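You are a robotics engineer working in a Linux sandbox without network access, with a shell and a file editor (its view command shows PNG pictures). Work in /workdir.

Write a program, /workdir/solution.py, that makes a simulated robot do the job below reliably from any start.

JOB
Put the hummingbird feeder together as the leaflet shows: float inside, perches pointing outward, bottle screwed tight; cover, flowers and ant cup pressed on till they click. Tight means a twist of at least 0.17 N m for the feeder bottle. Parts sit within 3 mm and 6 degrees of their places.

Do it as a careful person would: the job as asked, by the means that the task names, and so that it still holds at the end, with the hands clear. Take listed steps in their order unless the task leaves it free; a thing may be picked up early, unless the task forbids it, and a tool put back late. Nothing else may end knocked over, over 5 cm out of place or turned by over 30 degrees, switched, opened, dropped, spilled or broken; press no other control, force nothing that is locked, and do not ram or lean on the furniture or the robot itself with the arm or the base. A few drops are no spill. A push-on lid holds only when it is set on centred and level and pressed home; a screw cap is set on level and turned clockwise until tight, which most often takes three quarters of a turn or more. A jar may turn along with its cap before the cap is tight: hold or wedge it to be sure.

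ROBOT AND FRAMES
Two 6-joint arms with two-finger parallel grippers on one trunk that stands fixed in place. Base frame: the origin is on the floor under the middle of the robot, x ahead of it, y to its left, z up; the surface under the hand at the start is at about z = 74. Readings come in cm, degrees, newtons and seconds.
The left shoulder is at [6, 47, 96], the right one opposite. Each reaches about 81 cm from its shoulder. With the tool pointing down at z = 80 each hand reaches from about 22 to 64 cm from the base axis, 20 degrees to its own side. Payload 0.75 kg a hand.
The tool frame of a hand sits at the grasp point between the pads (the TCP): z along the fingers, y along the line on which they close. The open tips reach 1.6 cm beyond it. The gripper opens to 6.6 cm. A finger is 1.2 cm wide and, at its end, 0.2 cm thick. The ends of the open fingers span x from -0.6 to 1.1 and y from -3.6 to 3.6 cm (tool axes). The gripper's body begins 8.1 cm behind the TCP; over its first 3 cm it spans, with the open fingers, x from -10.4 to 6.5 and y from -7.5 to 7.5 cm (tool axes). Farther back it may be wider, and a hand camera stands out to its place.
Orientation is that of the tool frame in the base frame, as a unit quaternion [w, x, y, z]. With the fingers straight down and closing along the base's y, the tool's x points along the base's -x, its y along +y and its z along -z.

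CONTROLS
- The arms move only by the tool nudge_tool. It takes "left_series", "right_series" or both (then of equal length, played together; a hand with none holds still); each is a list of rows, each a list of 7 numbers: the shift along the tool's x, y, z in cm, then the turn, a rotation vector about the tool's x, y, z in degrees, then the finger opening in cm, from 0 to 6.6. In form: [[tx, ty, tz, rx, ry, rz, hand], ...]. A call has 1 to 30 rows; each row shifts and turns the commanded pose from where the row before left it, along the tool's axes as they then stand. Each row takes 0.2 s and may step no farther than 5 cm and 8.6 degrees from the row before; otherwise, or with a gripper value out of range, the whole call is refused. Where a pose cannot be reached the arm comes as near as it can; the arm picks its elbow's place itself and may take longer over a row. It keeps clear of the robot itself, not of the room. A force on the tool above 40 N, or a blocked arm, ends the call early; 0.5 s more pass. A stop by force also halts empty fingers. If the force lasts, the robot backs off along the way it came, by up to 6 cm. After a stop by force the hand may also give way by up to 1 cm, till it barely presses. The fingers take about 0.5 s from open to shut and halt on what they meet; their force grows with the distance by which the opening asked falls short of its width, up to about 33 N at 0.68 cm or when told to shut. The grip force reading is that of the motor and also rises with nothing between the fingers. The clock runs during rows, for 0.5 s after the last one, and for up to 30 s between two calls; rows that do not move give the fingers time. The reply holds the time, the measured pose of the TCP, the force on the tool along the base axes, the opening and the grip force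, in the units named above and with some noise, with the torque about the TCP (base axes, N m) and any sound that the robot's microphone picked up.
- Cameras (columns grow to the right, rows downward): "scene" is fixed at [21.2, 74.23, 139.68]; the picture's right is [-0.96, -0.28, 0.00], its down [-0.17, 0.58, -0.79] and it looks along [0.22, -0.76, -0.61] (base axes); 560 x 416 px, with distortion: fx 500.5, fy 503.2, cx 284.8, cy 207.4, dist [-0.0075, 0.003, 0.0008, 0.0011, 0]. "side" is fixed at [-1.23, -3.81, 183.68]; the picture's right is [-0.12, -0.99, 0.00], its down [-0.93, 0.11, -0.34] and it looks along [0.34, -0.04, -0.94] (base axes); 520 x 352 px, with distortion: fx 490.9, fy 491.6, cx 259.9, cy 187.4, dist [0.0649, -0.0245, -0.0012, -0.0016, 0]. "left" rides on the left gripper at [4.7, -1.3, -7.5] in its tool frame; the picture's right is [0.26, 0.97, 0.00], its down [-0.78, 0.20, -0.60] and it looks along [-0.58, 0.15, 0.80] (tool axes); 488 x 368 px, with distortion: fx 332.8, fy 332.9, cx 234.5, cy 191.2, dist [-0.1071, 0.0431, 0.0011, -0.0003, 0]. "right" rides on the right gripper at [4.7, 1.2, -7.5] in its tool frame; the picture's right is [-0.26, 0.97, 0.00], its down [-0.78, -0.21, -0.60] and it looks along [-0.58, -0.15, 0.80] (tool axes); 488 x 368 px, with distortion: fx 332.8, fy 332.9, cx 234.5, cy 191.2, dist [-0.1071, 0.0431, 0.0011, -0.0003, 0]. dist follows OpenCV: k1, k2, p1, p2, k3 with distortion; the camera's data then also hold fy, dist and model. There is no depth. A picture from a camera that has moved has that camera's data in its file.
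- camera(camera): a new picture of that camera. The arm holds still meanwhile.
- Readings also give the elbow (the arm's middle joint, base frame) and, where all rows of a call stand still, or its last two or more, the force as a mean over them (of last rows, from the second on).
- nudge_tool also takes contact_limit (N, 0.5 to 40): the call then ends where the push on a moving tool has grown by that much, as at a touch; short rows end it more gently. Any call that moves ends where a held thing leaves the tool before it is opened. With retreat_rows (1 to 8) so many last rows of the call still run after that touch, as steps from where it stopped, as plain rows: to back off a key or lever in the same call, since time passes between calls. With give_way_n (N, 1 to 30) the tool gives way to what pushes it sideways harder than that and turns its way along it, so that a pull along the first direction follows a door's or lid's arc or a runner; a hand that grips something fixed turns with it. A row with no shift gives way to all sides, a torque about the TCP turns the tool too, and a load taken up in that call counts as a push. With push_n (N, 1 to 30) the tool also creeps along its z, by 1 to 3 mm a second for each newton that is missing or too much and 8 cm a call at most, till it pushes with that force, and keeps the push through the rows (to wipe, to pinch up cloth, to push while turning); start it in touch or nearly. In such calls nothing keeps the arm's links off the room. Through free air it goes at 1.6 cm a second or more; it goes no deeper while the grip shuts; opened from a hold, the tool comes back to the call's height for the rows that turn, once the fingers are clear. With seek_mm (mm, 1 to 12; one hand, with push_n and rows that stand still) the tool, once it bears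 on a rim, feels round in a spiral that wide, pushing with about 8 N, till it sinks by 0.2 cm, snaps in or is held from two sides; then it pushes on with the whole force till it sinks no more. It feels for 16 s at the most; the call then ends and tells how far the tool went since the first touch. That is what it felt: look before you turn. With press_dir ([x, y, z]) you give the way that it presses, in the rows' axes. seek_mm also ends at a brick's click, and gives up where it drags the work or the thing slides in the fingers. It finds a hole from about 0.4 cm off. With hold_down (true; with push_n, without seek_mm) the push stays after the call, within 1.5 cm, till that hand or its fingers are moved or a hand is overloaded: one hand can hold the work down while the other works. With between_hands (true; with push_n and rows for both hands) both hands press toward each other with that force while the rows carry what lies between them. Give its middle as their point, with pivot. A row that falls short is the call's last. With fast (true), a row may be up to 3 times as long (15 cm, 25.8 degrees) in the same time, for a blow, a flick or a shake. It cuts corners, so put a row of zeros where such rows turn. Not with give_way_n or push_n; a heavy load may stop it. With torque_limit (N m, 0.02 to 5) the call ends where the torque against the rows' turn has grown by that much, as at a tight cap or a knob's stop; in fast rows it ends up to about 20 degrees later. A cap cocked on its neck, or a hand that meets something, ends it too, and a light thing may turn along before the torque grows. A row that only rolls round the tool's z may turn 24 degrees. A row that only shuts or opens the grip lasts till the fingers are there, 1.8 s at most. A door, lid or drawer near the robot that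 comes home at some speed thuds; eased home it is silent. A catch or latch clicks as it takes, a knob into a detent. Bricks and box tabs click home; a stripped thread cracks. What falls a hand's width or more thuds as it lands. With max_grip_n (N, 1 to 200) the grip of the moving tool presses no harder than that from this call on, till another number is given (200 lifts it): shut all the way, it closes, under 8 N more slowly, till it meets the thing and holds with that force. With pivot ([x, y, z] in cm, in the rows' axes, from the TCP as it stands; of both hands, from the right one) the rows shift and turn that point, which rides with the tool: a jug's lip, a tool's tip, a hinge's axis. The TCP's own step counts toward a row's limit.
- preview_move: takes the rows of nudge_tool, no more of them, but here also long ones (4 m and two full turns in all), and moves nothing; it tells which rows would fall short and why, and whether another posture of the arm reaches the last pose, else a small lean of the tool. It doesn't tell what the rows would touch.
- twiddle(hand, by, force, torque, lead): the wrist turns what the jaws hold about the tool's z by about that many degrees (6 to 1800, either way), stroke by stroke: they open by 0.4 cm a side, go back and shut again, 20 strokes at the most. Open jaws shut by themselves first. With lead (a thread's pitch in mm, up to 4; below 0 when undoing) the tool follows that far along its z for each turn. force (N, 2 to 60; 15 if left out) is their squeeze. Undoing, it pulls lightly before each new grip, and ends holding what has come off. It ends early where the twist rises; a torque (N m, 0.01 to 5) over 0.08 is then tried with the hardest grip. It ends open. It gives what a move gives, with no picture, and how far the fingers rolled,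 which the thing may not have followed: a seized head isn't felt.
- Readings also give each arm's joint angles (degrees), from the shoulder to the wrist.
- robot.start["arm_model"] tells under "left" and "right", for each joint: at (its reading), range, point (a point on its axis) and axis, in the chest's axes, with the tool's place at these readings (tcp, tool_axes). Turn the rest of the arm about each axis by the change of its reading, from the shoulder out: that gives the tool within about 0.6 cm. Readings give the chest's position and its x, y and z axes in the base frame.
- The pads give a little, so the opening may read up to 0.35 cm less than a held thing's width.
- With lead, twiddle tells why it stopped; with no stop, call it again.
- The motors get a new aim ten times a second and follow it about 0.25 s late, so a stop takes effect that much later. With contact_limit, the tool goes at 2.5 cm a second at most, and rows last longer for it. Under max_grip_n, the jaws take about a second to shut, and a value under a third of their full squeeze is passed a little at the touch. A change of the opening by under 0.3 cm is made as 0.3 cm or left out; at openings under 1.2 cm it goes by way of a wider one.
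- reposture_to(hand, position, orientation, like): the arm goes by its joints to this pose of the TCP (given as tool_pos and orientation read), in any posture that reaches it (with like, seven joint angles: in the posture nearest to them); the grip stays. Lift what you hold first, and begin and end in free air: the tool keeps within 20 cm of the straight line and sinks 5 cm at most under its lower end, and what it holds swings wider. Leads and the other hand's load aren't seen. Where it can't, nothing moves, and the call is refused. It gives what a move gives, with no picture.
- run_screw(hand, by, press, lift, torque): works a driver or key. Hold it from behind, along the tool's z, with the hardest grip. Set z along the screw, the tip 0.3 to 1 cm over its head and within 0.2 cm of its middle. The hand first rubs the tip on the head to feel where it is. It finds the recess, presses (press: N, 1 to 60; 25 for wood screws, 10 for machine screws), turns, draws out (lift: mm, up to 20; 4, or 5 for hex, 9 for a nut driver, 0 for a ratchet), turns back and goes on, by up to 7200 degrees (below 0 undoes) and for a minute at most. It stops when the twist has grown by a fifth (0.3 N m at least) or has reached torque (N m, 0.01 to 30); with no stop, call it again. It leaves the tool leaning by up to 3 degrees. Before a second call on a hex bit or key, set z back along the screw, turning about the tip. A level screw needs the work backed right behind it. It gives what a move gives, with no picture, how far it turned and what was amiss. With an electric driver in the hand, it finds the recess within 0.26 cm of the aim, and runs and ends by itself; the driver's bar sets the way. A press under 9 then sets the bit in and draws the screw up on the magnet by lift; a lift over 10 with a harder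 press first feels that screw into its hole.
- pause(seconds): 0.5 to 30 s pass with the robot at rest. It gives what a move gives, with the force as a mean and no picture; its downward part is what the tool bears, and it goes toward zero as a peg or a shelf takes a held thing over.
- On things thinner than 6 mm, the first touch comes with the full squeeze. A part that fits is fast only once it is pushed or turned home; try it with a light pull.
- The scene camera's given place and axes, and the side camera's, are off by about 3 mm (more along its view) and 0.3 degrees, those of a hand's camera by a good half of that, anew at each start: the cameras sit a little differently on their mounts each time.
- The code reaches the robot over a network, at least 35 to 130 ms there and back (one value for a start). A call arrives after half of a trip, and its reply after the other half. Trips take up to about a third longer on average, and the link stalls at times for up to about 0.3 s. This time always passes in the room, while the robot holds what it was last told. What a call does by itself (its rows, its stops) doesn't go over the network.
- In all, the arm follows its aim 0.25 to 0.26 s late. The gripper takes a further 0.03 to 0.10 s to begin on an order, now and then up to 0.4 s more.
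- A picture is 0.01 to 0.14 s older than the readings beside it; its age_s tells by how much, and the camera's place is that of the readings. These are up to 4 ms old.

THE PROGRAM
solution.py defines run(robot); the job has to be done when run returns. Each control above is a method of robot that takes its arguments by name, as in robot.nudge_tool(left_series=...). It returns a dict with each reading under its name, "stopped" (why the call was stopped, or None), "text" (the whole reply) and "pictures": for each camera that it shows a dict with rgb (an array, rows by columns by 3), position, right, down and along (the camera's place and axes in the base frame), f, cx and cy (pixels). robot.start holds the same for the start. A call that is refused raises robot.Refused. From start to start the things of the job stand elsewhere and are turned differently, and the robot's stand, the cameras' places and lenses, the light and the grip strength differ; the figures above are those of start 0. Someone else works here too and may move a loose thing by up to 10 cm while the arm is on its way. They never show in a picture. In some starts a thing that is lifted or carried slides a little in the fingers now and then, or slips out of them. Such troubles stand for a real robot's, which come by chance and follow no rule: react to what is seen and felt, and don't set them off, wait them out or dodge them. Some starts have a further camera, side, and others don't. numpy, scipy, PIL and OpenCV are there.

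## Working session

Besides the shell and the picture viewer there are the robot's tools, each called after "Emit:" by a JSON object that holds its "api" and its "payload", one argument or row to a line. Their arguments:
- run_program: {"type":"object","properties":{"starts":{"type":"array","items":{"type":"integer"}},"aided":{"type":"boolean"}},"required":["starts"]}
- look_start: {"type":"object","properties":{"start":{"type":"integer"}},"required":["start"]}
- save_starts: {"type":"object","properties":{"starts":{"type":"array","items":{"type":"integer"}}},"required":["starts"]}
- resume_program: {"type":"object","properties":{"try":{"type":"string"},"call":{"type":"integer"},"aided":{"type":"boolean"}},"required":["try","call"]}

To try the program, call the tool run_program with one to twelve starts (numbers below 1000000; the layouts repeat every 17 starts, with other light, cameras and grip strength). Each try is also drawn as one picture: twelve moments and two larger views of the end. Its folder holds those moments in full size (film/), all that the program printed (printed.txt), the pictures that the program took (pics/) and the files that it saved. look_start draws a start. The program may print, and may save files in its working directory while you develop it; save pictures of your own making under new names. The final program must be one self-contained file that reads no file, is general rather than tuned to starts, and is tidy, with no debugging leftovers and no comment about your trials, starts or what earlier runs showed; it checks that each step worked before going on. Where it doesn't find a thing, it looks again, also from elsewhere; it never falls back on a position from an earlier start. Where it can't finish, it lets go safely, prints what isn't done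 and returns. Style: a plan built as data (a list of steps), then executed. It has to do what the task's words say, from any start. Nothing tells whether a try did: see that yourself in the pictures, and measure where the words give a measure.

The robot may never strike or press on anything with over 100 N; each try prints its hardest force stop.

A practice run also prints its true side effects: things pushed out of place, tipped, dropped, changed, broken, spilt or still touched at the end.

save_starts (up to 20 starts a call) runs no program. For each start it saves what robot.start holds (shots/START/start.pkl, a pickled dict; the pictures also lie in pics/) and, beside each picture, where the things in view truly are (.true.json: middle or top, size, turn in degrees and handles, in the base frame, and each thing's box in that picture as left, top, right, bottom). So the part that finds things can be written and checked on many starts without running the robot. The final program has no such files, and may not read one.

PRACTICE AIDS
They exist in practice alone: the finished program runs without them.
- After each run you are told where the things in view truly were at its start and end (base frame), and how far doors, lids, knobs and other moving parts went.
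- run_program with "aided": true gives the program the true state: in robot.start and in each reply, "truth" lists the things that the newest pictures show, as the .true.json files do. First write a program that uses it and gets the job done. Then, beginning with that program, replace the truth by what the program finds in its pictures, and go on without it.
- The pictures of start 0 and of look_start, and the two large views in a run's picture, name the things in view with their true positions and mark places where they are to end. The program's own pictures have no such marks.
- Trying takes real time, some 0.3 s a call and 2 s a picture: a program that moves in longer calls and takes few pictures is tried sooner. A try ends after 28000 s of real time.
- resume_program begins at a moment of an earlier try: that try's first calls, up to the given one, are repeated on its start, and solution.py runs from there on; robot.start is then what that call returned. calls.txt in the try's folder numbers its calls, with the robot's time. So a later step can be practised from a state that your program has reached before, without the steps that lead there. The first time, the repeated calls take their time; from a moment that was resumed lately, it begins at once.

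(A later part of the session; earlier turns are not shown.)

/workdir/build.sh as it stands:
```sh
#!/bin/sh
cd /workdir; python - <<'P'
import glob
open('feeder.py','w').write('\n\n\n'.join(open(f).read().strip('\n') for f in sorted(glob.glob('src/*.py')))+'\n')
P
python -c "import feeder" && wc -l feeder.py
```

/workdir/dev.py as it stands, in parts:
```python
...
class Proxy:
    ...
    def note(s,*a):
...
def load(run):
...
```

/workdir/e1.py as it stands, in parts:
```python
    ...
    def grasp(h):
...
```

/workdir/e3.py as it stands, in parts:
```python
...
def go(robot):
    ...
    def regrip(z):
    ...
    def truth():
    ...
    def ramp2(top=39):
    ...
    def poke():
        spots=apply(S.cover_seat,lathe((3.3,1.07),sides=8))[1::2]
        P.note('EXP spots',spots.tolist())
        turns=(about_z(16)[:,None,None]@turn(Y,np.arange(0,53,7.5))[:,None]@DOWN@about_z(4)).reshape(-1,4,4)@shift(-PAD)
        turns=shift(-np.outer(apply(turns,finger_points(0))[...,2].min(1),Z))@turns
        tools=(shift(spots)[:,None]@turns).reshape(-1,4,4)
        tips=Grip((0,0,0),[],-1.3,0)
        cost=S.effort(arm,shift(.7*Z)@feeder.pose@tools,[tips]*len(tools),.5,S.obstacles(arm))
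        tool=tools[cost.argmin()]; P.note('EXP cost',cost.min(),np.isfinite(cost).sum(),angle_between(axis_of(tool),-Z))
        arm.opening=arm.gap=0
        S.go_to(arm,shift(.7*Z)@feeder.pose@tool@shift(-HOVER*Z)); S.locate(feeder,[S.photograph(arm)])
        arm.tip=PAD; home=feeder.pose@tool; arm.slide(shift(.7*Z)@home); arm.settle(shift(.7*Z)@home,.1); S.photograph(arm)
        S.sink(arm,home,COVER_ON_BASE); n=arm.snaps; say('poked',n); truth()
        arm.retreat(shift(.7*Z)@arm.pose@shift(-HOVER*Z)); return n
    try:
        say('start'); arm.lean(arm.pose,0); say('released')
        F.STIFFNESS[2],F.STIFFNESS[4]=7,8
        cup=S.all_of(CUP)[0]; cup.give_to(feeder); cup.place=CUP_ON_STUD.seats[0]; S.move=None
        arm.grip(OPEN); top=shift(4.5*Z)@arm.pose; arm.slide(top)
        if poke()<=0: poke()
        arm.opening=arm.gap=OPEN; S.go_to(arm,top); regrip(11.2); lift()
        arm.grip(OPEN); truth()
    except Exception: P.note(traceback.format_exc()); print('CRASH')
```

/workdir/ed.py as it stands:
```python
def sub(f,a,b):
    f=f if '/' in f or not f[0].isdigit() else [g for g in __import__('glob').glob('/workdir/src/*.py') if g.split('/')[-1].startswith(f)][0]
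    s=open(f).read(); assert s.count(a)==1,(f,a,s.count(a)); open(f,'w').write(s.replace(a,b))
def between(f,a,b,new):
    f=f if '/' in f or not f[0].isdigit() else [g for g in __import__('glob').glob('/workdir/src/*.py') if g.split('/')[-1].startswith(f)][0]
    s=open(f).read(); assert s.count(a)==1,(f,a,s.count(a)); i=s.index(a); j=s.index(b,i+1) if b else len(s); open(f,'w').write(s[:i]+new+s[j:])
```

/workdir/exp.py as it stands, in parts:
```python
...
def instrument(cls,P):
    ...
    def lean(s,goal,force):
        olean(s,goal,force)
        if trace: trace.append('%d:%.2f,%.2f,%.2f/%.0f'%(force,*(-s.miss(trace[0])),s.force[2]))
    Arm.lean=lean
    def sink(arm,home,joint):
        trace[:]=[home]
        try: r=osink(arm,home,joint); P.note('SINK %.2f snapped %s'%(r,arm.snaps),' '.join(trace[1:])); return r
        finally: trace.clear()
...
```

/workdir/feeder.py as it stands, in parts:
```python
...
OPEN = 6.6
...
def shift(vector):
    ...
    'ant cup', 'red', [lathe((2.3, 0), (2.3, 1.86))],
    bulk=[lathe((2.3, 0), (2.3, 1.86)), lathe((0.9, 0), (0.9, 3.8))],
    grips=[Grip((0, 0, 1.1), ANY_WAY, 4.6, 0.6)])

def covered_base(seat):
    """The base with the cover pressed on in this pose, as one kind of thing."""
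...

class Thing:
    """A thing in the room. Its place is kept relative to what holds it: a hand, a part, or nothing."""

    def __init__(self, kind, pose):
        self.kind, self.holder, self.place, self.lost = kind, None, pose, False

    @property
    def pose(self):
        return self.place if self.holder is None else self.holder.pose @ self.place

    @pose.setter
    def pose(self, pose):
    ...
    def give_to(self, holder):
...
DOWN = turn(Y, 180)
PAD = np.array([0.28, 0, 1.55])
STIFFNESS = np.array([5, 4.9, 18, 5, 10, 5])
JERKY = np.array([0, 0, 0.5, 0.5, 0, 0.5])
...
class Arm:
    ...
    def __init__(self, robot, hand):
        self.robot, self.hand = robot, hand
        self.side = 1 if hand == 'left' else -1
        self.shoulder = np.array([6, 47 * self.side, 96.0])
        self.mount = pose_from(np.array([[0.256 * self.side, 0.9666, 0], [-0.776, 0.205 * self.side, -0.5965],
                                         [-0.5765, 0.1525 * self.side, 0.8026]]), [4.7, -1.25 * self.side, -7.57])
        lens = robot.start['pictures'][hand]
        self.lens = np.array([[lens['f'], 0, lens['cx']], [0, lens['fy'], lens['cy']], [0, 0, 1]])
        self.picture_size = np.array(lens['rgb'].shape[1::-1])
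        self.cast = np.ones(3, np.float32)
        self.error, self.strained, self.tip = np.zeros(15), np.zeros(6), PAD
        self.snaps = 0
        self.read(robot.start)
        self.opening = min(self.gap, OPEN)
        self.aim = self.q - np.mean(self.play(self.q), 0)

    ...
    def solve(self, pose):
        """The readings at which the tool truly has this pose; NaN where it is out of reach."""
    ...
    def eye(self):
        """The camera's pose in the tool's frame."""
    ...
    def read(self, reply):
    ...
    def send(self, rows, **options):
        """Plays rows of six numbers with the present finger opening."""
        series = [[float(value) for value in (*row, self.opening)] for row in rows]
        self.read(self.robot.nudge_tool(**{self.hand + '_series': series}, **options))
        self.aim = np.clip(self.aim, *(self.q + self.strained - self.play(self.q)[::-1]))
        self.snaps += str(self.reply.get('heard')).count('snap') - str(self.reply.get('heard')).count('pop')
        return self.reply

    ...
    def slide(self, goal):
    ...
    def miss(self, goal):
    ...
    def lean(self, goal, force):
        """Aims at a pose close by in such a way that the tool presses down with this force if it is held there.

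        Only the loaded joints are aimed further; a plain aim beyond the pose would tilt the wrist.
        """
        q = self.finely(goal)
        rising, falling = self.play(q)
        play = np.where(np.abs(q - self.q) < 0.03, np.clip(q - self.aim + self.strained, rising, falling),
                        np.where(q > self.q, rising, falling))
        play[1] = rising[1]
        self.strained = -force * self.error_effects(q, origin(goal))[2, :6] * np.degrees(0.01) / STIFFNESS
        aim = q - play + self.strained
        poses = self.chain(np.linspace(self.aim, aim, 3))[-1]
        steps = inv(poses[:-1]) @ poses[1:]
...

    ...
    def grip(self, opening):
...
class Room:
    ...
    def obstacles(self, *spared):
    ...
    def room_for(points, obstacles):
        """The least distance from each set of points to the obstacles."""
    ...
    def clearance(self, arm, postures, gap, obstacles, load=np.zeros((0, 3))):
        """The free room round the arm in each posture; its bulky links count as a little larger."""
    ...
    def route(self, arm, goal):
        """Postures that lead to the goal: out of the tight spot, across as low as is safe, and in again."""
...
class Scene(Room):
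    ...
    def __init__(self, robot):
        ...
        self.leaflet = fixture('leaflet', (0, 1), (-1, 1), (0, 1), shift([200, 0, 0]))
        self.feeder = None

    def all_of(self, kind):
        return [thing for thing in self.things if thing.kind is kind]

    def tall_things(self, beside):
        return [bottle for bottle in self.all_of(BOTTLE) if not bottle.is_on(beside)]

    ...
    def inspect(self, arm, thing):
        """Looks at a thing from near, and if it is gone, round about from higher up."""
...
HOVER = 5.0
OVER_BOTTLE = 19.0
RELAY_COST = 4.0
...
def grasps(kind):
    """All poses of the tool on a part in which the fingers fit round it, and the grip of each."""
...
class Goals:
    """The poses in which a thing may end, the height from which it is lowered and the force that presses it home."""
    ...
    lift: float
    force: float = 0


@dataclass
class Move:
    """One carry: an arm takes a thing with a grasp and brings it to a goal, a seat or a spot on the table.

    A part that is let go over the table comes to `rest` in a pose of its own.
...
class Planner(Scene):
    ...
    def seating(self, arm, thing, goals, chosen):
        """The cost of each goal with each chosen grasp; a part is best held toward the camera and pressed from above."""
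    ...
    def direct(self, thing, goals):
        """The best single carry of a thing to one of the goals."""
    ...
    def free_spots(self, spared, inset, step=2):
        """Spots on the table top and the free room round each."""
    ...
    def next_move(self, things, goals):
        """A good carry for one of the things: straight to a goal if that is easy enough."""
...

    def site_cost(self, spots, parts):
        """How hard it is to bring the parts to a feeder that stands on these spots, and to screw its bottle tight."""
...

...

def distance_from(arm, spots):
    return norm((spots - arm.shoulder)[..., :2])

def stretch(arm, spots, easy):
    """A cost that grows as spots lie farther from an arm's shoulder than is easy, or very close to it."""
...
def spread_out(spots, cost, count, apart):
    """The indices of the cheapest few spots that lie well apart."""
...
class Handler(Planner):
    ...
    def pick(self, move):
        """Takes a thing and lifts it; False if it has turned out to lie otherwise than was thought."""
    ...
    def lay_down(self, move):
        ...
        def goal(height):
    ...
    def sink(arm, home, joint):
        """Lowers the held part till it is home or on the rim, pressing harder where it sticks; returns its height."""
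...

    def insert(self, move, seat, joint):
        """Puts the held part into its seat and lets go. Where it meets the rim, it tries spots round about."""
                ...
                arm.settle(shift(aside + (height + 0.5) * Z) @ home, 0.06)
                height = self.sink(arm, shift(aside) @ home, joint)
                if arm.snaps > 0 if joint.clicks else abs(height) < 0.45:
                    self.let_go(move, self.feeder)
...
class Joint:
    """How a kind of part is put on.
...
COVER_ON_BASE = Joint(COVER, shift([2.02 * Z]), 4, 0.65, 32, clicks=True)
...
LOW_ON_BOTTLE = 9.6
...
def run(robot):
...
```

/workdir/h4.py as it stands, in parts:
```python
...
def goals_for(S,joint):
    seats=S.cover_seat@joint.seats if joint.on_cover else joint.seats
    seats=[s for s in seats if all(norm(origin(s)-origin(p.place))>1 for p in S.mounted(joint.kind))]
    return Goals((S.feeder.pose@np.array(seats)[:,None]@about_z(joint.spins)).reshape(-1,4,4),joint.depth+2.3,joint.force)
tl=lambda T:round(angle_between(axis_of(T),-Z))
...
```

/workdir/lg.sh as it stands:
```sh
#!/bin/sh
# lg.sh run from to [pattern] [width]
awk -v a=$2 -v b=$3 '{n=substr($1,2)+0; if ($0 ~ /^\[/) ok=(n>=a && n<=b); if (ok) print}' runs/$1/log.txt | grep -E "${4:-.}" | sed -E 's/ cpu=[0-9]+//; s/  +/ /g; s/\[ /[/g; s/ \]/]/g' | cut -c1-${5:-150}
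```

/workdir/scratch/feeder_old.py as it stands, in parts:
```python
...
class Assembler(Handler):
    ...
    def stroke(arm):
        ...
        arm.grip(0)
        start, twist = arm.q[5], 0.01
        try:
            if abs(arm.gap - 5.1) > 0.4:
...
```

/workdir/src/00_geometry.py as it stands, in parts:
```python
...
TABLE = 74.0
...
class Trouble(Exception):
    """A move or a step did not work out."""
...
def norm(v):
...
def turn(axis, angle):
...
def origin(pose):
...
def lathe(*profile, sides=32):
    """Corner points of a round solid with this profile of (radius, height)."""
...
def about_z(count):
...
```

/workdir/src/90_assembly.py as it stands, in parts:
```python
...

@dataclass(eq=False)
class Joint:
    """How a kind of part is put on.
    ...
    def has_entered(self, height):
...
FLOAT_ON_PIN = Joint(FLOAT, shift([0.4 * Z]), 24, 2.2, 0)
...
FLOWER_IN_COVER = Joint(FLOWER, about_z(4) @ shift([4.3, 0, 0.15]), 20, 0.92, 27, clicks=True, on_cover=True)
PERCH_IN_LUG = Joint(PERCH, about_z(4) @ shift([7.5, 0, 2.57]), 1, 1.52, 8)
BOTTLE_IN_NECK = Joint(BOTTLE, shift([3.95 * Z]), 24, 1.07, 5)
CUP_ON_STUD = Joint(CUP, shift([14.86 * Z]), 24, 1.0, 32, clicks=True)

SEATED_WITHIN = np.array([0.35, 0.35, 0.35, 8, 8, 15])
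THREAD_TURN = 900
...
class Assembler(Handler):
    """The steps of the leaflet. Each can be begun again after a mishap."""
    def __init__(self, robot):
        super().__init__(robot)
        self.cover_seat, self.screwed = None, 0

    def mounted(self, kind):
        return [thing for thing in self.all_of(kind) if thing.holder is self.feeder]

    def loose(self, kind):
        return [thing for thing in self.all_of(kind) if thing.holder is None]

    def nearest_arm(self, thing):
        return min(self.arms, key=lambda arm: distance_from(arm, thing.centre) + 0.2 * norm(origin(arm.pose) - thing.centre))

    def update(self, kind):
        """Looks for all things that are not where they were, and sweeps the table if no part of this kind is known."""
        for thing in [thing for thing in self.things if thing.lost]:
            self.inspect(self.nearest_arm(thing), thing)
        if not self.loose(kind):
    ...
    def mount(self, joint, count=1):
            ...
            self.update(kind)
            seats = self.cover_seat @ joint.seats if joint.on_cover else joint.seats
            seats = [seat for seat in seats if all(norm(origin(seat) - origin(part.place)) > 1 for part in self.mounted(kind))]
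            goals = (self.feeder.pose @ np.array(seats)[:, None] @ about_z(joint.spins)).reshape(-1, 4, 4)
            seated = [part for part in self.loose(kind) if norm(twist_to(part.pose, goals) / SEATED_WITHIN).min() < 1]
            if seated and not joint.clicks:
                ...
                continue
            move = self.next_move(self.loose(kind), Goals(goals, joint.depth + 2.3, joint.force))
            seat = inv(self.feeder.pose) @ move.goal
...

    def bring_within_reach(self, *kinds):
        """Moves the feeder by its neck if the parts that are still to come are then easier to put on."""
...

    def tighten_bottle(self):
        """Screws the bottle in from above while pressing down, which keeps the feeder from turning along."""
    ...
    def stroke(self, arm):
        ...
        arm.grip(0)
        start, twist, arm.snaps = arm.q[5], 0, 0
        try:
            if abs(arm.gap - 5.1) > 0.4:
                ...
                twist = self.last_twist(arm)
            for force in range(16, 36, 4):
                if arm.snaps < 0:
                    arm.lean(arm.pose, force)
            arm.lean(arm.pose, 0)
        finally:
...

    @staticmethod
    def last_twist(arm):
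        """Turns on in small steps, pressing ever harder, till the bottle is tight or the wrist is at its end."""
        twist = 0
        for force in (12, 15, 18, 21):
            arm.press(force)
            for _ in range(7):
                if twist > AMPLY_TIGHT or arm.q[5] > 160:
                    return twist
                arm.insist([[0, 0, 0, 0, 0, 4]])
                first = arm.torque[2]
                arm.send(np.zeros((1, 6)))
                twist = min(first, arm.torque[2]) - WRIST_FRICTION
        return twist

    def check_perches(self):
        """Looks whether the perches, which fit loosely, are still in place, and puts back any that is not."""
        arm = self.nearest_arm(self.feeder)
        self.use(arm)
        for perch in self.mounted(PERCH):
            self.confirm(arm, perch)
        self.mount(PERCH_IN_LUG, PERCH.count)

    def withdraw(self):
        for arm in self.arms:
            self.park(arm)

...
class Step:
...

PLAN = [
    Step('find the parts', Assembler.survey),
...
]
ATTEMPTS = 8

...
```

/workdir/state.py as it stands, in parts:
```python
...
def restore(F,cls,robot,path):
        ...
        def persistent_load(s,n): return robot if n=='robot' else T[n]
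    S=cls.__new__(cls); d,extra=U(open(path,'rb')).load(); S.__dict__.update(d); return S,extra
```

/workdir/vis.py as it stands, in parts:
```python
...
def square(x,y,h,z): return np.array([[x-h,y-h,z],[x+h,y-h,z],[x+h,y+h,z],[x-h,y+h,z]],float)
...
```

```bash
cd /workdir && python cl.py 028_start24 704 724 | cut -c1-140; ./lg.sh 021_start24 101 137 SINK 400;  ./lg.sh 021_start25 104 137 SINK 400; ./lg.sh 021_start22 109 160 SINK 400
```

```text
704 r 12 p [ 52.79 -38.67  83.95] ax [ 18.7 -30.1] q [ 25  32  96 -47  57 111] g 0.0 F [-0.1, -0.6, 0.8] T [-0.02, 0.06, -0.04]  
705 cam
706 r 6 p [ 54.44 -41.58  79.93] ax [ 18.4 -30.7] q [ 21  38  95 -51  52 114] g 0.0 F [-2.3, -0.8, 1.3] T [-0.03, 0.07, -0.05]  
707 r 1 p [ 54.64 -41.42  80.05] ax [ 18.7 -30.4] q [ 21  38  95 -51  52 114] g 0.0 F [-0.5, -0.5, 0.3] T [-0.07, 0.04, -0.05]  
708 r 1 p [ 54.4  -41.38  79.84] ax [ 18.  -30.9] q [ 21  38  95 -51  53 114] g 0.0 F [-2.4, -1.1, 0.8] T [0.09, -0.03, 0.02]  
709 cam
710 r 2 p [ 54.37 -41.45  79.56] ax [ 17.9 -31. ] q [ 21  39  95 -51  53 114] g 0.0 F [-1.2, -0.9, 0.7] T [0.02, -0.01, -0.08]  
711 r 2 p [ 54.6  -41.35  79.44] ax [ 18.4 -30.5] q [ 21  39  95 -51  52 114] g 0.0 F [0.8, 0.4, 0.3] T [-0.1, -0.02, -0.02]  
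712 r 2 p [ 54.48 -41.4   79.23] ax [ 18.1 -30.6] q [ 21  39  95 -51  52 114] g 0.0 F [-0.5, -0.8, 1.1] T [0.03, -0.04, 0.02]  
713 r 2 p [ 54.5  -41.4   79.21] ax [ 18.2 -30.6] q [ 21  39  95 -51  52 115] g 0.0 F [-2.8, -0.1, 4.0] T [-0.06, 0.07, -0.09]  
714 r 2 p [ 54.53 -41.4   79.2 ] ax [ 18.2 -30.7] q [ 21  39  95 -51  52 115] g 0.0 F [-2.3, 0.0, 4.6] T [-0.03, 0.05, -0.07]  
715 r 2 p [ 54.55 -41.38  79.18] ax [ 18.2 -30.7] q [ 21  39  95 -51  52 115] g 0.0 F [-0.6, 0.3, 6.4] T [0.05, -0.01, 0.02]  
716 r 2 p [ 54.58 -41.38  79.15] ax [ 18.3 -30.9] q [ 21  39  95 -52  52 115] g 0.0 F [-0.7, 0.5, 9.0] T [0.0, -0.07, 0.04]  
717 r 2 p [ 54.57 -41.36  79.09] ax [ 18.4 -31.2] q [ 21  40  94 -52  52 115] g 0.0 F [-0.1, 1.7, 11.5] T [0.03, -0.07, 0.07]  
718 r 2 p [ 54.59 -41.37  79.06] ax [ 18.5 -31.4] q [ 21  40  94 -52  52 115] g 0.0 F [-5.3, 0.1, 17.8] T [0.04, 0.05, 0.0]  
719 r 2 p [ 54.59 -41.38  79.06] ax [ 18.3 -31.3] q [ 21  40  94 -52  52 115] g 0.0 F [-2.3, 0.9, 19.8] T [0.01, -0.01, 0.02]  
720 r 2 p [ 54.62 -41.39  79.02] ax [ 18.5 -31.2] q [ 21  40  94 -52  52 115] g 0.0 F [-4.7, 0.1, 26.4] T [-0.08, 0.13, -0.08]  
721 r 2 p [ 54.62 -41.39  79.02] ax [ 18.5 -31.2] q [ 21  40  94 -52  52 115] g 0.0 F [-4.0, 0.2, 25.3] T [0.01, 0.01, 0.04]  
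722 r 2 p [ 54.62 -41.39  79.01] ax [ 18.5 -31.2] q [ 21  40  94 -52  52 115] g 0.0 F [-3.5, 0.5, 26.7] T [-0.08, 0.04, -0.05]  
723 r 2 p [ 54.62 -41.39  79.01] ax [ 18.4 -31.4] q [ 21  40  94 -52  52 115] g 0.0 F [-2.3, 0.5, 29.4] T [0.0, 0.02, -0.05]  
724 r 2 p [ 54.74 -41.35  79.19] ax [ 18.8 -31.5] q [ 22  40  94 -53  52 115] g 0.03 F [-1.6, -0.6, 4.7] T [0.06, 0.01, 0.04]  stopped in ro
[132 t=195] SINK -0.01 snapped 1 0:0.02,0.04,1.00/0 0:0.04,0.21,0.90/-0 0:0.19,0.03,0.64/0 0:0.08,0.08,0.53/-0 0:0.07,0.07,0.42/0 0:0.17,-0.06,0.43/0 1:0.15,-0.07,0.25/0 1:0.12,-0.05,0.17/2 1:0.13,-0.06,0.14/8 5:0.14,-0.05,0.14/5 8:0.14,-0.06,0.13/10 12:0.12,-0.07,0.12/14 15:0.13,-0.08,0.11/17 19:0.14,-0.10,0.09/20 22:0.15,-0.07,-0.01/22 0:0.13,-0.06,0.02/5
[104 t=170] SINK 0.09 snapped 0 0:0.10,-0.09,2.48/2 0:-0.02,0.01,1.85/1 0:-0.00,-0.00,1.44/1 0:0.05,-0.10,1.02/1 0:0.08,-0.13,0.59/1 0:-0.07,0.06,0.09/3 0:-0.04,0.01,0.08/5
[133 t=202] SINK 0.04 snapped 1 0:0.04,-0.07,0.81/1 0:0.02,-0.05,0.64/0 0:-0.03,0.02,0.23/-0 0:-0.00,-0.02,0.18/3 1:0.04,-0.08,0.16/10 5:0.05,-0.11,0.16/10 8:0.06,-0.12,0.15/14 12:0.06,-0.14,0.13/20 15:0.08,-0.10,0.04/21 0:0.07,-0.09,0.06/10
[136 t=208] SINK 0.51 snapped 0 0:0.12,-0.23,0.71/0 0:0.09,-0.21,0.60/3 0:0.08,-0.20,0.60/1 1:0.09,-0.16,0.53/4 1:0.09,-0.15,0.51/5 0:0.10,-0.15,0.51/2
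[154 t=224] SINK -0.08 snapped 1 0:-0.01,-0.26,1.04/-0 0:-0.16,-0.08,0.73/1 0:-0.05,-0.11,0.50/0 0:-0.04,0.01,0.28/-0 0:-0.05,0.01,0.25/2 1:-0.08,-0.02,0.20/3 3:-0.06,-0.03,0.17/4 4:0.01,-0.07,0.17/7 8:0.03,-0.08,0.15/10 11:0.20,-0.20,0.12/16 15:0.22,-0.21,0.11/19 18:0.21,-0.21,0.09/21 22:0.21,-0.18,-0.08/24 0:0.19,-0.19,-0.07/2
```

```bash
cd /workdir && python - <<'E'
from ed import *
sub('/workdir/e3.py',"S.sink(arm,home,COVER_ON_BASE)","S.sink(arm,home,Joint(COVER,None,0,.9,25))")
sub('/workdir/e3.py',"arm.grip(OPEN); top=shift(4.5*Z)@arm.pose; arm.slide(top)","top=shift(4.5*Z)@arm.pose; regrip(11.2); ramp2(29); arm.grip(OPEN); truth(); arm.slide(top)")
sub('/workdir/e3.py',"if poke()<=0: poke()","poke()")
E
```

```text
(no output)
```

Emit:
{"api": "resume_program", "payload": {
  "try": "021_start24",
  "call": 700,
  "aided": true
}}

```text
start 24: the program ran to its end; ended at 984 s after 52 calls; force stops 0; side effects: hum moat is still touched; picture: runs/029_start24/film.png
truly, at the start (base frame, cm): feeder base middle [46.5, 9.0, 75.3], turned -90.0 degrees; feeder float middle [44.8, 22.1, 74.9], turned 121.0 degrees; feeder perch middle [58.8, 2.5, 74.5], turned 80.0 degrees; feeder perch middle [30.5, 7.1, 74.5], turned 154.0 degrees; feeder perch middle [40.9, -34.8, 74.5], turned 0.0 degrees; feeder perch middle [31.4, -10.5, 74.5], turned 81.0 degrees; feeder cover middle [38.6, 41.4, 75.5], turned -123.0 degrees; feeder flower middle [62.3, 41.3, 75.2], turned 26.0 degrees; feeder flower middle [31.6, 24.5, 75.2], turned -2.0 degrees; feeder flower middle [55.0, 22.3, 75.2], turned -41.0 degrees; feeder flower middle [58.8, 29.8, 75.2], turned -77.0 degrees; feeder bottle middle [70.4, -25.6, 76.6], turned -1.0 degrees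; ant cup middle [50.5, -22.3, 75.9], turned 107.0 degrees; flower block middle [53.5, 34.0, 74.8], turned -90.0 degrees; perch block middle [38.5, -18.0, 74.9], turned -90.0 degrees; bottle block middle [52.5, -11.0, 74.9], turned -90.0 degrees
truly, at the end (base frame, cm): feeder base middle [56.1, -45.5, 75.3], turned -106.0 degrees; feeder perch middle [53.6, -54.1, 75.8], turned -107.0 degrees; feeder perch middle [47.6, -43.1, 75.8], turned 164.0 degrees; feeder perch middle [58.6, -36.9, 75.8], turned 74.0 degrees; feeder perch middle [64.7, -48.0, 75.8], turned -16.0 degrees; feeder cover middle [56.2, -45.5, 77.6], turned -104.0 degrees; feeder flower middle [55.2, -49.7, 77.6], turned -33.0 degrees; feeder flower middle [52.0, -44.4, 77.6], turned 148.0 degrees; feeder flower middle [57.3, -41.4, 77.6], turned -49.0 degrees; feeder flower middle [60.3, -46.6, 77.6], turned -122.0 degrees; feeder bottle middle [56.2, -45.5, 83.6], turned -114.0 degrees; ant cup middle [56.2, -45.5, 90.9], turned 94.0 degrees; perch block middle [38.5, -18.0, 74.9], turned -90.0 degrees; bottle block middle [52.5, -11.0, 74.9], turned -90.0 degrees; flower block middle [53.5, 34.0, 74.8], turned -90.0 degrees
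```

```bash
cd /workdir; r=$(ls runs | tail -1); echo $r; ./lg.sh $r 0 2000 "EXP [^s]|SINK|Trace|Error|send" 400 | sed 's/ T \[[^]]*\]//'; python - <<E
from dev import *
print([(n,r['heard']) for n,name,k,r,tag in load('$r') if r.get('heard')])
E
```

```text
029_start24
[701 t=930] EXP released F [-1.3 1. 11.2] p [0.13 -0.05 17.01] gap 4.48 
[705 t=935] EXP regripped F [0.6 0.5 7.4] p [0.01 -0.04 11.36] gap 5.04 
[714 t=943] EXP ramp 0 0.00,-0.04/-0,15 0.02,-0.04/-3,14 0.03,-0.05/-2,17 0.04,-0.08/0,22 0.05,-0.16/-4,25 0.05,-0.16/-8,22 0.05,-0.17/-7,26 0.07,-0.17/-9,26 0.07,-0.21/-6,35
[715 t=943] EXP truth [('base', [56.1, -45.5, 75.3], 0), ('cover', [56.1, -45.5, 77.5], 0)]
[718 t=945] EXP truth [('base', [56.1, -45.5, 75.3], 0), ('cover', [56.1, -45.5, 77.5], 0)]
[719 t=948] EXP cost 2.0583039802834673 48 37.500000000149356
[734 t=966] SINK -0.13 snapped 0 0:0.03,0.03,0.35/1 0:0.07,0.05,0.11/1 0:0.08,0.03,0.01/1 0:0.11,0.02,0.00/7 3:0.19,0.05,-0.03/7 7:0.21,0.05,-0.05/11 10:0.22,0.05,-0.07/16 14:0.23,0.02,-0.09/21 17:0.23,0.02,-0.09/21 21:0.26,0.02,-0.13/31 0:0.25,0.03,-0.06/13
[734 t=966] EXP poked 0 F [-5.2 0.4 13.3] p [-1.77 3.54 4.82] gap 0.0 
[735 t=966] EXP truth [('base', [56.1, -45.5, 75.3], 0), ('cover', [56.2, -45.5, 77.5], 0)]
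[744 t=980] EXP regripped F [1.3 -0.4 2.1] p [0.03 -0.02 11.3] gap 5.01 
[745 t=980] EXP lifted F [2.2 -0.5 -3.1] p [-0.03 0.06 12.47] gap 5.01 
[746 t=980] EXP truth [('base', [56.1, -45.5, 75.3], 0), ('cover', [56.1, -45.4, 78.7], 0)]
[749 t=983] EXP down F [1.2 0.6 8.2] p [0.1 -0.05 11.41] gap 5.01 
[750 t=983] EXP truth [('base', [56.1, -45.5, 75.3], 0), ('cover', [56.2, -45.5, 77.6], 0)]
[752 t=984] EXP truth [('base', [56.1, -45.5, 75.3], 0), ('cover', [56.2, -45.5, 77.6], 0)]
[]
```

```bash
cd /workdir
cp -r src scratch/src_ctx7a; python - <<'E'
from ed import *
# --- arm: centred push, sounds
sub('20',"STIFFNESS = np.array([5, 4.9, 18, 5, 10, 5])","STIFFNESS = np.array([5, 4.9, 7.5, 5, 8, 5])")
sub('20',"        self.snaps = 0\n","        self.sounds = Counter()\n")
sub('20',"""        self.snaps += str(self.reply.get('heard')).count('snap') - str(self.reply.get('heard')).count('pop')
""","""        self.sounds.update(str(self.reply.get('heard')).split(', '))
""")
sub('20',"""        play = np.where(np.abs(q - self.q) < 0.03, np.clip(q - self.aim + self.strained, rising, falling),
                        np.where(q > self.q, rising, falling))
""","""        resting = (rising + falling) / 2 if force > 6 else np.clip(q - self.aim + self.strained, rising, falling)
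        play = np.where(np.abs(q - self.q) < 0.03, resting, np.where(q > self.q, rising, falling))
""")
# --- parts: joints move here, cup rests
sub('10',"""    bulk=[lathe((2.3, 0), (2.3, 1.86)), lathe((0.9, 0), (0.9, 3.8))],
""","""    bulk=[lathe((2.3, 0), (2.3, 1.86)), lathe((0.9, 0), (0.9, 2.4), (0.6, 3.2), (0.1, 3.7))],
    rests=[np.eye(4), turn(Y, 141), turn(Y, 90)],
    topples=[(turn(Y, 45), np.eye(4))],
""")
s=open('src/90_assembly.py').read()
i=s.index('@dataclass(eq=False)\nclass Joint'); j=s.index('SEATED_WITHIN')
joints=s[i:j].rstrip()+'\n'
open('src/90_assembly.py','w').write(s[:i]+s[j:])
sub('10',"\n\nclass Thing:","\n\n"+joints+"\n\nclass Thing:")
between('90',"    def mounted(self, kind):","    def nearest_arm","")
sub('90',"        self.cover_seat, self.screwed = None, 0\n","        self.screwed = 0\n")
sub('60',"        self.feeder = None\n\n","        self.feeder = self.cover_seat = None\n\n")
sub('60',"    def tall_things(self","""    def mounted(self, kind):
        return [thing for thing in self.all_of(kind) if thing.holder is self.feeder]

    def loose(self, kind):
        return [thing for thing in self.all_of(kind) if thing.holder is None]

    def empty_seats(self, joint):
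        \"\"\"For each seat that is still empty, the poses in which a part may sit in it.\"\"\"
        seats = self.cover_seat @ joint.seats if joint.on_cover else joint.seats
        return [self.feeder.pose @ seat @ about_z(joint.spins) for seat in seats
                if all(norm(origin(seat) - origin(part.place)) > 1 for part in self.mounted(joint.kind))]

    def tall_things(self""")
between('90',"            seats = self.cover_seat @ joint.seats if joint.on_cover","            seated = [part","            goals = np.concatenate(self.empty_seats(joint))\n")
sub('90',"Goals(goals, joint.depth + 2.3, joint.force)","Goals.of(joint, goals)")
sub('70',"""    force: float = 0

""","""    force: float = 0

    @classmethod
    def of(cls, joint, poses):
        return cls(poses, joint.depth + 2.3, joint.force)

""")
between('70',"    def site_cost(self","def distance_from",'''    def site_cost(self, spots, joints):
        """A rough measure of how hard it is to put on these kinds of part while the feeder stands on the spots."""
        onto, cost = np.array([stretch(arm, spots, 51) for arm in self.arms]), np.zeros(len(spots))
        for part in (part for joint in joints for part in self.loose(joint.kind)):
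            fetch = np.array([stretch(arm, part.centre, 55) for arm in self.arms])
            cost += np.minimum((fetch[:, None] + onto).min(0) - fetch.min(), onto.min(0) + 2 * RELAY_COST)
        if BOTTLE_IN_NECK in joints:
            above = shift(spots * [1, 1, 0] + (TABLE + OVER_BOTTLE + 1) * Z) @ DOWN @ about_z(2)[:, None]
            cost += np.min([30 * stretch(arm, spots, 53) + 50 * np.isnan(arm.solve(above)[..., 0]).all(0) for arm in self.arms], 0)
        return cost

    def hindrance(self, site, joints):
        """How much is in the way of the hands at the empty seats while the feeder stands in this pose."""
        home, self.feeder.pose, cost = self.feeder.pose, site, 0
        for joint in joints:
            part, firm = Thing(joint.kind, site), np.flatnonzero([grip.firm for grip in grasps(joint.kind)[1]])
            for poses in self.empty_seats(joint):
                easiest = min(self.seating(arm, part, Goals.of(joint, poses[::3]), firm).min() for arm in self.arms)
                cost += np.clip(easiest - RELAY_COST, 0, 40)
        self.feeder.pose = home
        return cost

    def better_site(self, joints, later):
        """The carry of the feeder to a place that suits the joints better; its cost is net of that gain.

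        Those that come `later` count only as far as they would spare it a second carry.
        """
        feeder = self.feeder
        spots, room = self.free_spots([feeder], 9, step=1)
        headroom = self.room_for(spots[:, None] + 12 * Z, self.furniture[2:] + self.tall_things(feeder))
        cramped = np.where(room > 9.6, np.square(np.maximum([13 - room, 18 - headroom, 31 - spots[:, 0]], 0)).sum(0) / 4, np.inf)
        spots, cramped = np.vstack([spots, feeder.centre]), np.r_[cramped, 0]
        afterwards = self.site_cost(spots, later)
        cost = self.site_cost(spots, joints) + cramped + np.minimum(afterwards - (afterwards + cramped).min(), 3 * RELAY_COST)
        cost = cost[:-1] - cost[-1] - self.hindrance(feeder.pose, joints)
        best = Move(np.inf)
        for index in spread_out(spots, cost, 8, 4):
            if cost[index] < min(best.cost - 1, -RELAY_COST):
                move = self.direct(feeder, Goals(shift(spots[index]) @ about_z(12), 3))
                if move.cost + cost[index] < best.cost:
                    move.cost += cost[index] + self.hindrance(move.goal, joints)
                    best = min(best, move, key=lambda move: move.cost)
        return best


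''')
between('90',"    def bring_within_reach","    def tighten_bottle",'''    def bring_within_reach(self, joints, later=(), gain=1):
        """Moves the feeder by its neck if that makes the parts which are still to come easier to put on."""
        for _ in range(4):
            self.update(joints[0].kind)
            move = self.better_site(joints, later)
            if move.cost > -gain:
                return
            if self.pick(move):
                self.lay_down(move)
                self.inspect(move.arm, self.feeder)
                return

''')
sub('90',"        start, twist, arm.snaps = arm.q[5], 0, 0\n","        start, twist = arm.q[5], 0\n")
sub('90',"""            for force in range(16, 36, 4):
                if arm.snaps < 0:
                    arm.lean(arm.pose, force)
""","")
sub('90',"""    def withdraw(self):""","""    def check_catches(self):
        if any(arm.sounds['pop'] for arm in self.arms):
            raise Trouble('a part was heard to spring out of its catch')

    def withdraw(self):""")
between('90',"PLAN = [","ATTEMPTS",'''AFTER_FLOWERS = (PERCH_IN_LUG, BOTTLE_IN_NECK, CUP_ON_STUD)
PLAN = [
    Step('find the parts', Assembler.survey),
    Step('set the float on its pin', Assembler.mount, (FLOAT_ON_PIN,)),
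    Step('press the cover on', Assembler.close_base),
    Step('stand the feeder where the flowers reach it', Assembler.bring_within_reach, ([FLOWER_IN_COVER], AFTER_FLOWERS)),
    *(Step(f'press flower {count} on', Assembler.mount, (FLOWER_IN_COVER, count)) for count in (1, 2, 3, 4)),
    Step('stand the feeder where the other parts reach it', Assembler.bring_within_reach, (AFTER_FLOWERS,)),
    *(Step(f'set perch {count} in, pointing outward', Assembler.mount, (PERCH_IN_LUG, count)) for count in (1, 2, 3, 4)),
    Step('stand the feeder where the bottle can be screwed in', Assembler.bring_within_reach, (AFTER_FLOWERS[1:], (), 30)),
    Step('set the bottle into the neck', Assembler.mount, (BOTTLE_IN_NECK,)),
    Step('screw the bottle tight', Assembler.tighten_bottle),
    Step('press the ant cup on', Assembler.mount, (CUP_ON_STUD,)),
    Step('check the perches', Assembler.check_perches),
    Step('check that the catches have held', Assembler.check_catches),
    Step('take the hands away', Assembler.withdraw),
]
''')
between('80',"    @staticmethod\n    def sink","    def insert",'''    @staticmethod
    def sink(arm, home, joint):
        """Lowers the held part till it is home or on the rim, pressing harder where it sticks.

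        Returns its height over `home` and whether it has clicked.
        """
        height, push, snaps = -arm.miss(home)[2], 0, arm.sounds['snap']
        for _ in range(40):
            inside = joint.has_entered(height)
            guide = arm.pose if arm.force[2] > 8 and push > 6 else shift(height * Z) @ home
            arm.lean(shift(-(0.4 if inside and height > 0.6 else 0.22) * Z) @ guide, push)
            progress, height = height + arm.miss(home)[2], -arm.miss(home)[2]
            if arm.sounds['snap'] > snaps or height < (-0.5 if joint.force else 0.15):
                break
            if progress > 0.06:
                continue
            if inside and arm.force[2] < max(joint.force, 5) and push < 36:
                push += 3.5 if arm.force[2] > 5 else 1.5
            elif not inside and push < (4 if arm.force[2] < 3 else 1):
                push += 1.5
            else:
                break
        arm.lean(arm.pose, 0)
        return height, arm.sounds['snap'] > snaps

''')
sub('80',"""                height = self.sink(arm, shift(aside) @ home, joint)
                if arm.snaps > 0 if joint.clicks else abs(height) < 0.45:""","""                height, clicked = self.sink(arm, shift(aside) @ home, joint)
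                if clicked if joint.clicks else abs(height) < 0.45:""")
sub('/workdir/exp.py',"P.note('SINK %.2f snapped %s'%(r,arm.snaps),","P.note('SINK %.2f snapped %d'%r,")
sub('/workdir/exp.py',"trace.append('%d:%.2f,%.2f,%.2f/%.0f'%(force,*(-s.miss(trace[0])),s.force[2]))","trace.append('%d:%.2f,%.2f,%.2f/%.0f'%(force,*(-s.miss(trace[0])),s.force[2]))")
E
head -22 src/00_geometry.py; grep -h -o "'heard': '[^']*'" runs/02*/log.txt runs/019*/log.txt | sort | uniq -c; cat q1.py q2.py fake.py | head -90
```

```text
"""Assembles the hummingbird feeder with two arms and their hand cameras.

Lengths are in cm, angles in degrees; poses are 4 x 4 matrices in the base frame.
"""
import itertools
from dataclasses import dataclass, field
from functools import cache

import cv2
import numpy as np
from scipy.spatial.transform import Rotation

X, Y, Z = np.eye(3)
TABLE = 74.0
OPEN = 6.6


class Trouble(Exception):
    """A move or a step did not work out."""


# ---------------------------------------------------------------- geometry
      1 'heard': 'pop'
      1 'heard': 'snap, pop'
      7 'heard': 'thud'
      3 'heard': 'thud, thud'
from rv import *
for r in sorted(glob.glob('runs/019_start*')+glob.glob('runs/020_start*')):
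    f=sorted(glob.glob(r+'/state_*.pkl'),key=lambda s:int(s.split('_')[-1][:-4]))[1]
    try:
        S=state.restore(F,Assembler,None,f)[0]; print(r[5:],f.split('_')[-1],S.table.ravel().round(),origin(S.leaflet.pose).round(),len(S.things))
    except Exception as e: print(r,e)
from rv import *
ims=[]
for run in sys.argv[1:]:
    V,S=views_of(run,lambda n:n<36); views=list(V.values())
    print(run,len(views),[(t.centre.round(),t.kind.looks.high) for t in S.things if t.kind in BLOCKS])
    tan=from_above(views,1.7,lambda im:has_colour(im,'tan'))
    col=np.dstack([from_above(views,1.7,lambda im:im[...,k]) for k in range(3)])
    ims.append(np.hstack([np.clip(255*(col/255)**.6,0,255),np.dstack([tan*255]*3)])[::-1,::-1])
    parts=[t for t in S.things if t.kind not in BLOCKS]
    oref=F.refine
    def refine(*a):
        m=oref(*a); print('   ',a[1].looks.high,origin(m.pose).round(),round(m.score,2),round(m.share,2)); return m
    F.refine=refine; find_blocks(views,parts,S.on_table_top); F.refine=oref
cv2.imwrite('view/a.png',cv2.resize(np.uint8(np.vstack(ims)),None,fx=1.5,fy=1.5)[...,::-1])
"""kinematic dry run without pictures"""
import pickle,numpy as np
from feeder import *
class Fake:
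    Refused=ValueError
    def __init__(s,n):
        s.start=pickle.load(open(f'/workdir/shots/{n}/start.pkl','rb')); s.r=dict(s.start,stopped=None)
        s.T={h:Arm(s,h).pose for h in('left','right')}
    def nudge_tool(s,**k):
        for h in s.T:
            for w in k.get(h+'_series',[]):
                assert norm(np.array(w[:3]))<5 and norm(np.array(w[3:6]))<8.6 or w[3]==w[4]==0,w
                s.T[h]=s.T[h]@shift(w[:3])@rot(w[3:6]); s.r[h+'_finger_gap']=w[6]; s.r['clock']+=.2
            x,y,z,w=Rotation.from_matrix(s.T[h][:3,:3]).as_quat(); s.r[h+'_orientation']=[w,x,y,z]; s.r[h+'_tool_pos']=origin(s.T[h])
        s.r['clock']+=.6; return dict(s.r)
    def camera(s,camera):
        import glob,json
        return dict(pictures=s.start['pictures'],truth=sum([json.load(open(f))['things'] for f in glob.glob('/workdir/shots/5/pics/*.true.json')],[]))
```

```bash
cd /workdir && python - <<'E'
from ed import *
sub('00',"import itertools\n","import itertools\nfrom collections import Counter\n")
sub('80',"""            inside = joint.has_entered(height)
            guide = arm.pose if arm.force[2] > 8 and push > 6 else shift(height * Z) @ home
            arm.lean(shift(-(0.4 if inside and height > 0.6 else 0.22) * Z) @ guide, push)
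""","""            inside, pressing = joint.has_entered(height), min(arm.force[2], push) > 7
            step = 0.4 if inside and height > 0.6 else 0.22
            arm.lean(arm.pose if pressing else shift((height - step) * Z) @ home, push)
""")
sub('/workdir/h4.py',"""    seats=S.cover_seat@joint.seats if joint.on_cover else joint.seats
    seats=[s for s in seats if all(norm(origin(s)-origin(p.place))>1 for p in S.mounted(joint.kind))]
    return Goals((S.feeder.pose@np.array(seats)[:,None]@about_z(joint.spins)).reshape(-1,4,4),joint.depth+2.3,joint.force)""","""    return Goals.of(joint,np.concatenate(S.empty_seats(joint)))""")
sub('/workdir/state.py',"S.__dict__.update(d); return S,extra","S.__dict__.update(d)\n    for a in S.arms: a.__dict__.setdefault('sounds',F.Counter())\n    return S,extra")
E
./build.sh; cat > dry.py <<'E'
"""dry.py run... : plans the whole job offline from the state after the survey (no physics); 'mix' = random new layouts"""
import os; os.environ['OMP_NUM_THREADS']=os.environ['OPENBLAS_NUM_THREADS']='1'
from h4 import *
def first_state(r):
    f=sorted(glob.glob(f'runs/{r}/state_*.pkl'),key=lambda s:int(s.split('_')[-1][:-4]))[1]
    return state.restore(F,Assembler,None,f)[0]
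def teleport(S,arm,pose):
    q=arm.solve(pose)
    if np.isnan(q).any(): raise Trouble('unreachable')
    S.route(arm,q); arm.q=q
def carry(S,m,lift):
    arm,t=m.arm,m.thing
    for a in S.arms:
        if a is not arm: a.gap=OPEN; teleport(S,a,shift([30,55*a.side,102])@DOWN)
    arm.gap=m.grip.gap; teleport(S,arm,t.pose@m.grasp@shift(-HOVER*Z)); arm.q=arm.solve(t.pose@m.grasp); t.give_to(arm); arm.gap=m.grip.width
    arm.q=arm.solve(shift(3*Z)@arm.pose); teleport(S,arm,shift(lift*Z)@m.goal@m.grasp); arm.q=arm.solve(m.goal@m.grasp); t.give_to(None); arm.q=arm.solve(arm.pose@shift(-HOVER*Z))
def dry(S):
    out=[]
    def mount(j,n):
        for _ in range(8):
            if len(S.mounted(j.kind))>=n: return
            g=goals_for(S,j); m=S.next_move(S.loose(j.kind),g); t=m.thing
            out.append('%s%s%d/%d%s'%(j.kind.name[:3],m.arm.hand[0].upper(),tl(t.pose@m.grasp),tl(m.goal@m.grasp),'' if m.rest is None else '>'))
            carry(S,m,3 if m.rest is not None else g.lift)
            if m.rest is None: t.give_to(S.feeder)
            else: t.pose=m.rest
        raise Trouble('endless')
    try:
        for step in PLAN[1:]:
            a=step.action
            if a is Assembler.mount: mount(step.arguments[0],(step.arguments+(1,))[1])
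            elif a is Assembler.close_base:
                mount(COVER_ON_BASE,1); S.things=[t for t in S.things if t.holder is not S.feeder]; S.cover_seat=COVER_ON_BASE.seats[0]; S.feeder.kind=covered_base(S.cover_seat)
            elif a is Assembler.bring_within_reach:
                j,later,gain=(step.arguments+((),1)[len(step.arguments)-1:]); m=S.better_site(j,later)
                if m.cost<=-gain: out.append('[%.0f %s %d/%d ->%.0f,%.0f]'%(m.cost,m.arm.hand[0].upper(),tl(m.thing.pose@m.grasp),tl(m.goal@m.grasp),*m.goal[:2,3])); carry(S,m,3)
            elif a is Assembler.tighten_bottle:
                arm=min(S.arms,key=lambda arm:distance_from(arm,S.feeder.centre)); out.append('screw%.0f'%distance_from(arm,S.feeder.centre))
                for h in (OVER_BOTTLE,LOW_ON_BOTTLE):
                    q=arm.solve(S.feeder.pose@shift(h*Z)@about_z(72)@DOWN); q=q[np.isfinite(q[:,0])]
                    if len(q)<55: raise Trouble('screw unreachable')
                    c=S.clearance(arm,q,OPEN,S.obstacles(S.feeder)).min()
                    if c<.5: out.append('TIGHT%.1f'%c)
    except Trouble as e: out.append('!!! %s (%s)'%(e,step.name))
    return ' '.join(out)
if __name__=='__main__':
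    for r in sys.argv[1:]:
        S=first_state(r); t0=time.time(); c=S.feeder.centre
        print(r,'base %.0f,%.0f'%(c[0],c[1]),dry(S),'%.0fs'%(time.time()-t0),flush=True)
E
(python dry.py 021_start22 021_start29 021_start17 021_start19 021_start20 021_start23 021_start24 021_start25 > a.txt 2>&1 &  python dry.py 021_start26 021_start30 020_start1 020_start4 020_start10 020_start11 020_start14 020_start15 020_start16 > b.txt 2>&1; wait); cat a.txt b.txt
```

```text
2040 feeder.py
021_start22 base 53,8 floL35/38> floL15/15 covL15/15 [-6 L 15/15 ->49,57] floL8/8 floL7/7 floL7/8 floL7/7 [-5 L 7/7 ->39,13] perL23/15 perR53/15 perR3/3> perL23/15 perR38/42> perL23/15 botR38/37 screw47 !!! no hand can bring the ant cup to its place (press the ant cup on) 57s
021_start29 base 50,1 floL22/23 covL22/23 [-24 L 23/23 ->39,8] floL8/8 floL7/7 floL7/7 floL7/8 perL23/15 perR2/2> perL28/10 perR2/2> perL28/10 perR52/30> perL28/10 botR38/53 screw51 !!! no hand can bring the ant cup to its place (press the ant cup on) 34s
021_start17 base 46,-7 floR38/40> floR0/0 covL22/23 [-8 L 30/30 ->39,24] floL7/7 floL0/0 floL8/7 floL7/8 [-27 L 23/23 ->43,-8] perR23/15 perR23/15 perR23/15 perL3/3> perR23/15 botR30/30 screw54 !!! no hand can bring the ant cup to its place (press the ant cup on) 47s
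021_start19 base 38,5 floL0/0 covL7/7 [-11 R 15/15 ->31,0] floL7/8 floL7/8 floL7/7 floL7/8 perR23/15 perR23/15 perR2/2> perR23/15 perR2/2> perR23/15 botR45/45 screw53 !!! no hand can bring the ant cup to its place (press the ant cup on) 35s
021_start20 base 28,13 floL7/7 covL7/7 floL0/0 floL7/7 floL7/7 floL30/52> floL38/30 [-11 R 23/22 ->50,-40] perR23/15 perR23/15 perR2/2> perR23/15 perR15/15> perR18/20 botR30/30 screw44 TIGHT-0.1 TIGHT-0.1 !!! no hand can bring the ant cup to its place (press the ant cup on) 41s
021_start23 base 36,-3 floL7/7 covL7/7 [-4 R 7/8 ->31,-1] floL7/7 floL23/23 floL8/8 floL7/8 perR23/15 perR13/25 perR18/20 perR7/7> perR28/10 botR37/53 screw53 !!! no hand can bring the ant cup to its place (press the ant cup on) 39s
021_start24 base 46,9 floL0/0 covL7/7 floL7/7 floL7/7 floL8/8 floL7/8 [-16 R 30/30 ->53,-44] perR28/10 perR28/10 perL2/2> perR23/15 perL35/30> perR23/15 botR37/53 screw48 !!! no hand can bring the ant cup to its place (press the ant cup on) 32s
021_start25 base 41,2 floL0/0 covL7/7 [-13 R 15/15 ->35,2] floL7/8 floL7/7 floL8/8 floL37/45> floL45/23 perR23/15 perR28/10 perL15/15> perL23/15 perR30/38> perR40/36> perR18/20 botR45/45 screw54 !!! no hand can bring the ant cup to its place (press the ant cup on) 49s
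021_start26 base 40,20 floL0/0 covL0/0 floL0/0 floL7/7 floL8/7 floL30/30 perL28/10 perL38/0 perR26/26> perL23/15 perR20/48> perR40/36> perL28/10 botL30/30 screw43 !!! no hand can bring the ant cup to its place (press the ant cup on) 55s
021_start30 base 29,1 floL0/0 covL7/7 floL7/7 floL8/7 floL7/8 floL8/8 perR18/20 perR28/10 perR28/10 perR15/15> perR28/10 botR7/8> botR38/52 screw52 !!! no hand can bring the ant cup to its place (press the ant cup on) 35s
Traceback (most recent call last):
  File "/workdir/dry.py", line 49, in <module>
    print(r,'base %.0f,%.0f'%(c[0],c[1]),dry(S),'%.0fs'%(time.time()-t0),flush=True)
                                         ~~~^^^
  File "/workdir/dry.py", line 33, in dry
    mount(COVER_ON_BASE,1); S.things=[t for t in S.things if t.holder is not S.feeder]; S.cover_seat=COVER_ON_BASE.seats[0]; S.feeder.kind=covered_base(S.cover_seat)
    ~~~~~^^^^^^^^^^^^^^^^^
  File "/workdir/dry.py", line 22, in mount
    g=goals_for(S,j); m=S.next_move(S.loose(j.kind),g); t=m.thing
                        ~~~~~~~~~~~^^^^^^^^^^^^^^^^^^^
  File "/workdir/feeder.py", line 1572, in next_move
    raise Trouble(f'no hand can bring the {things[0].kind.name} to its place')
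                                           ~~~~~~^^^
IndexError: list index out of range
```

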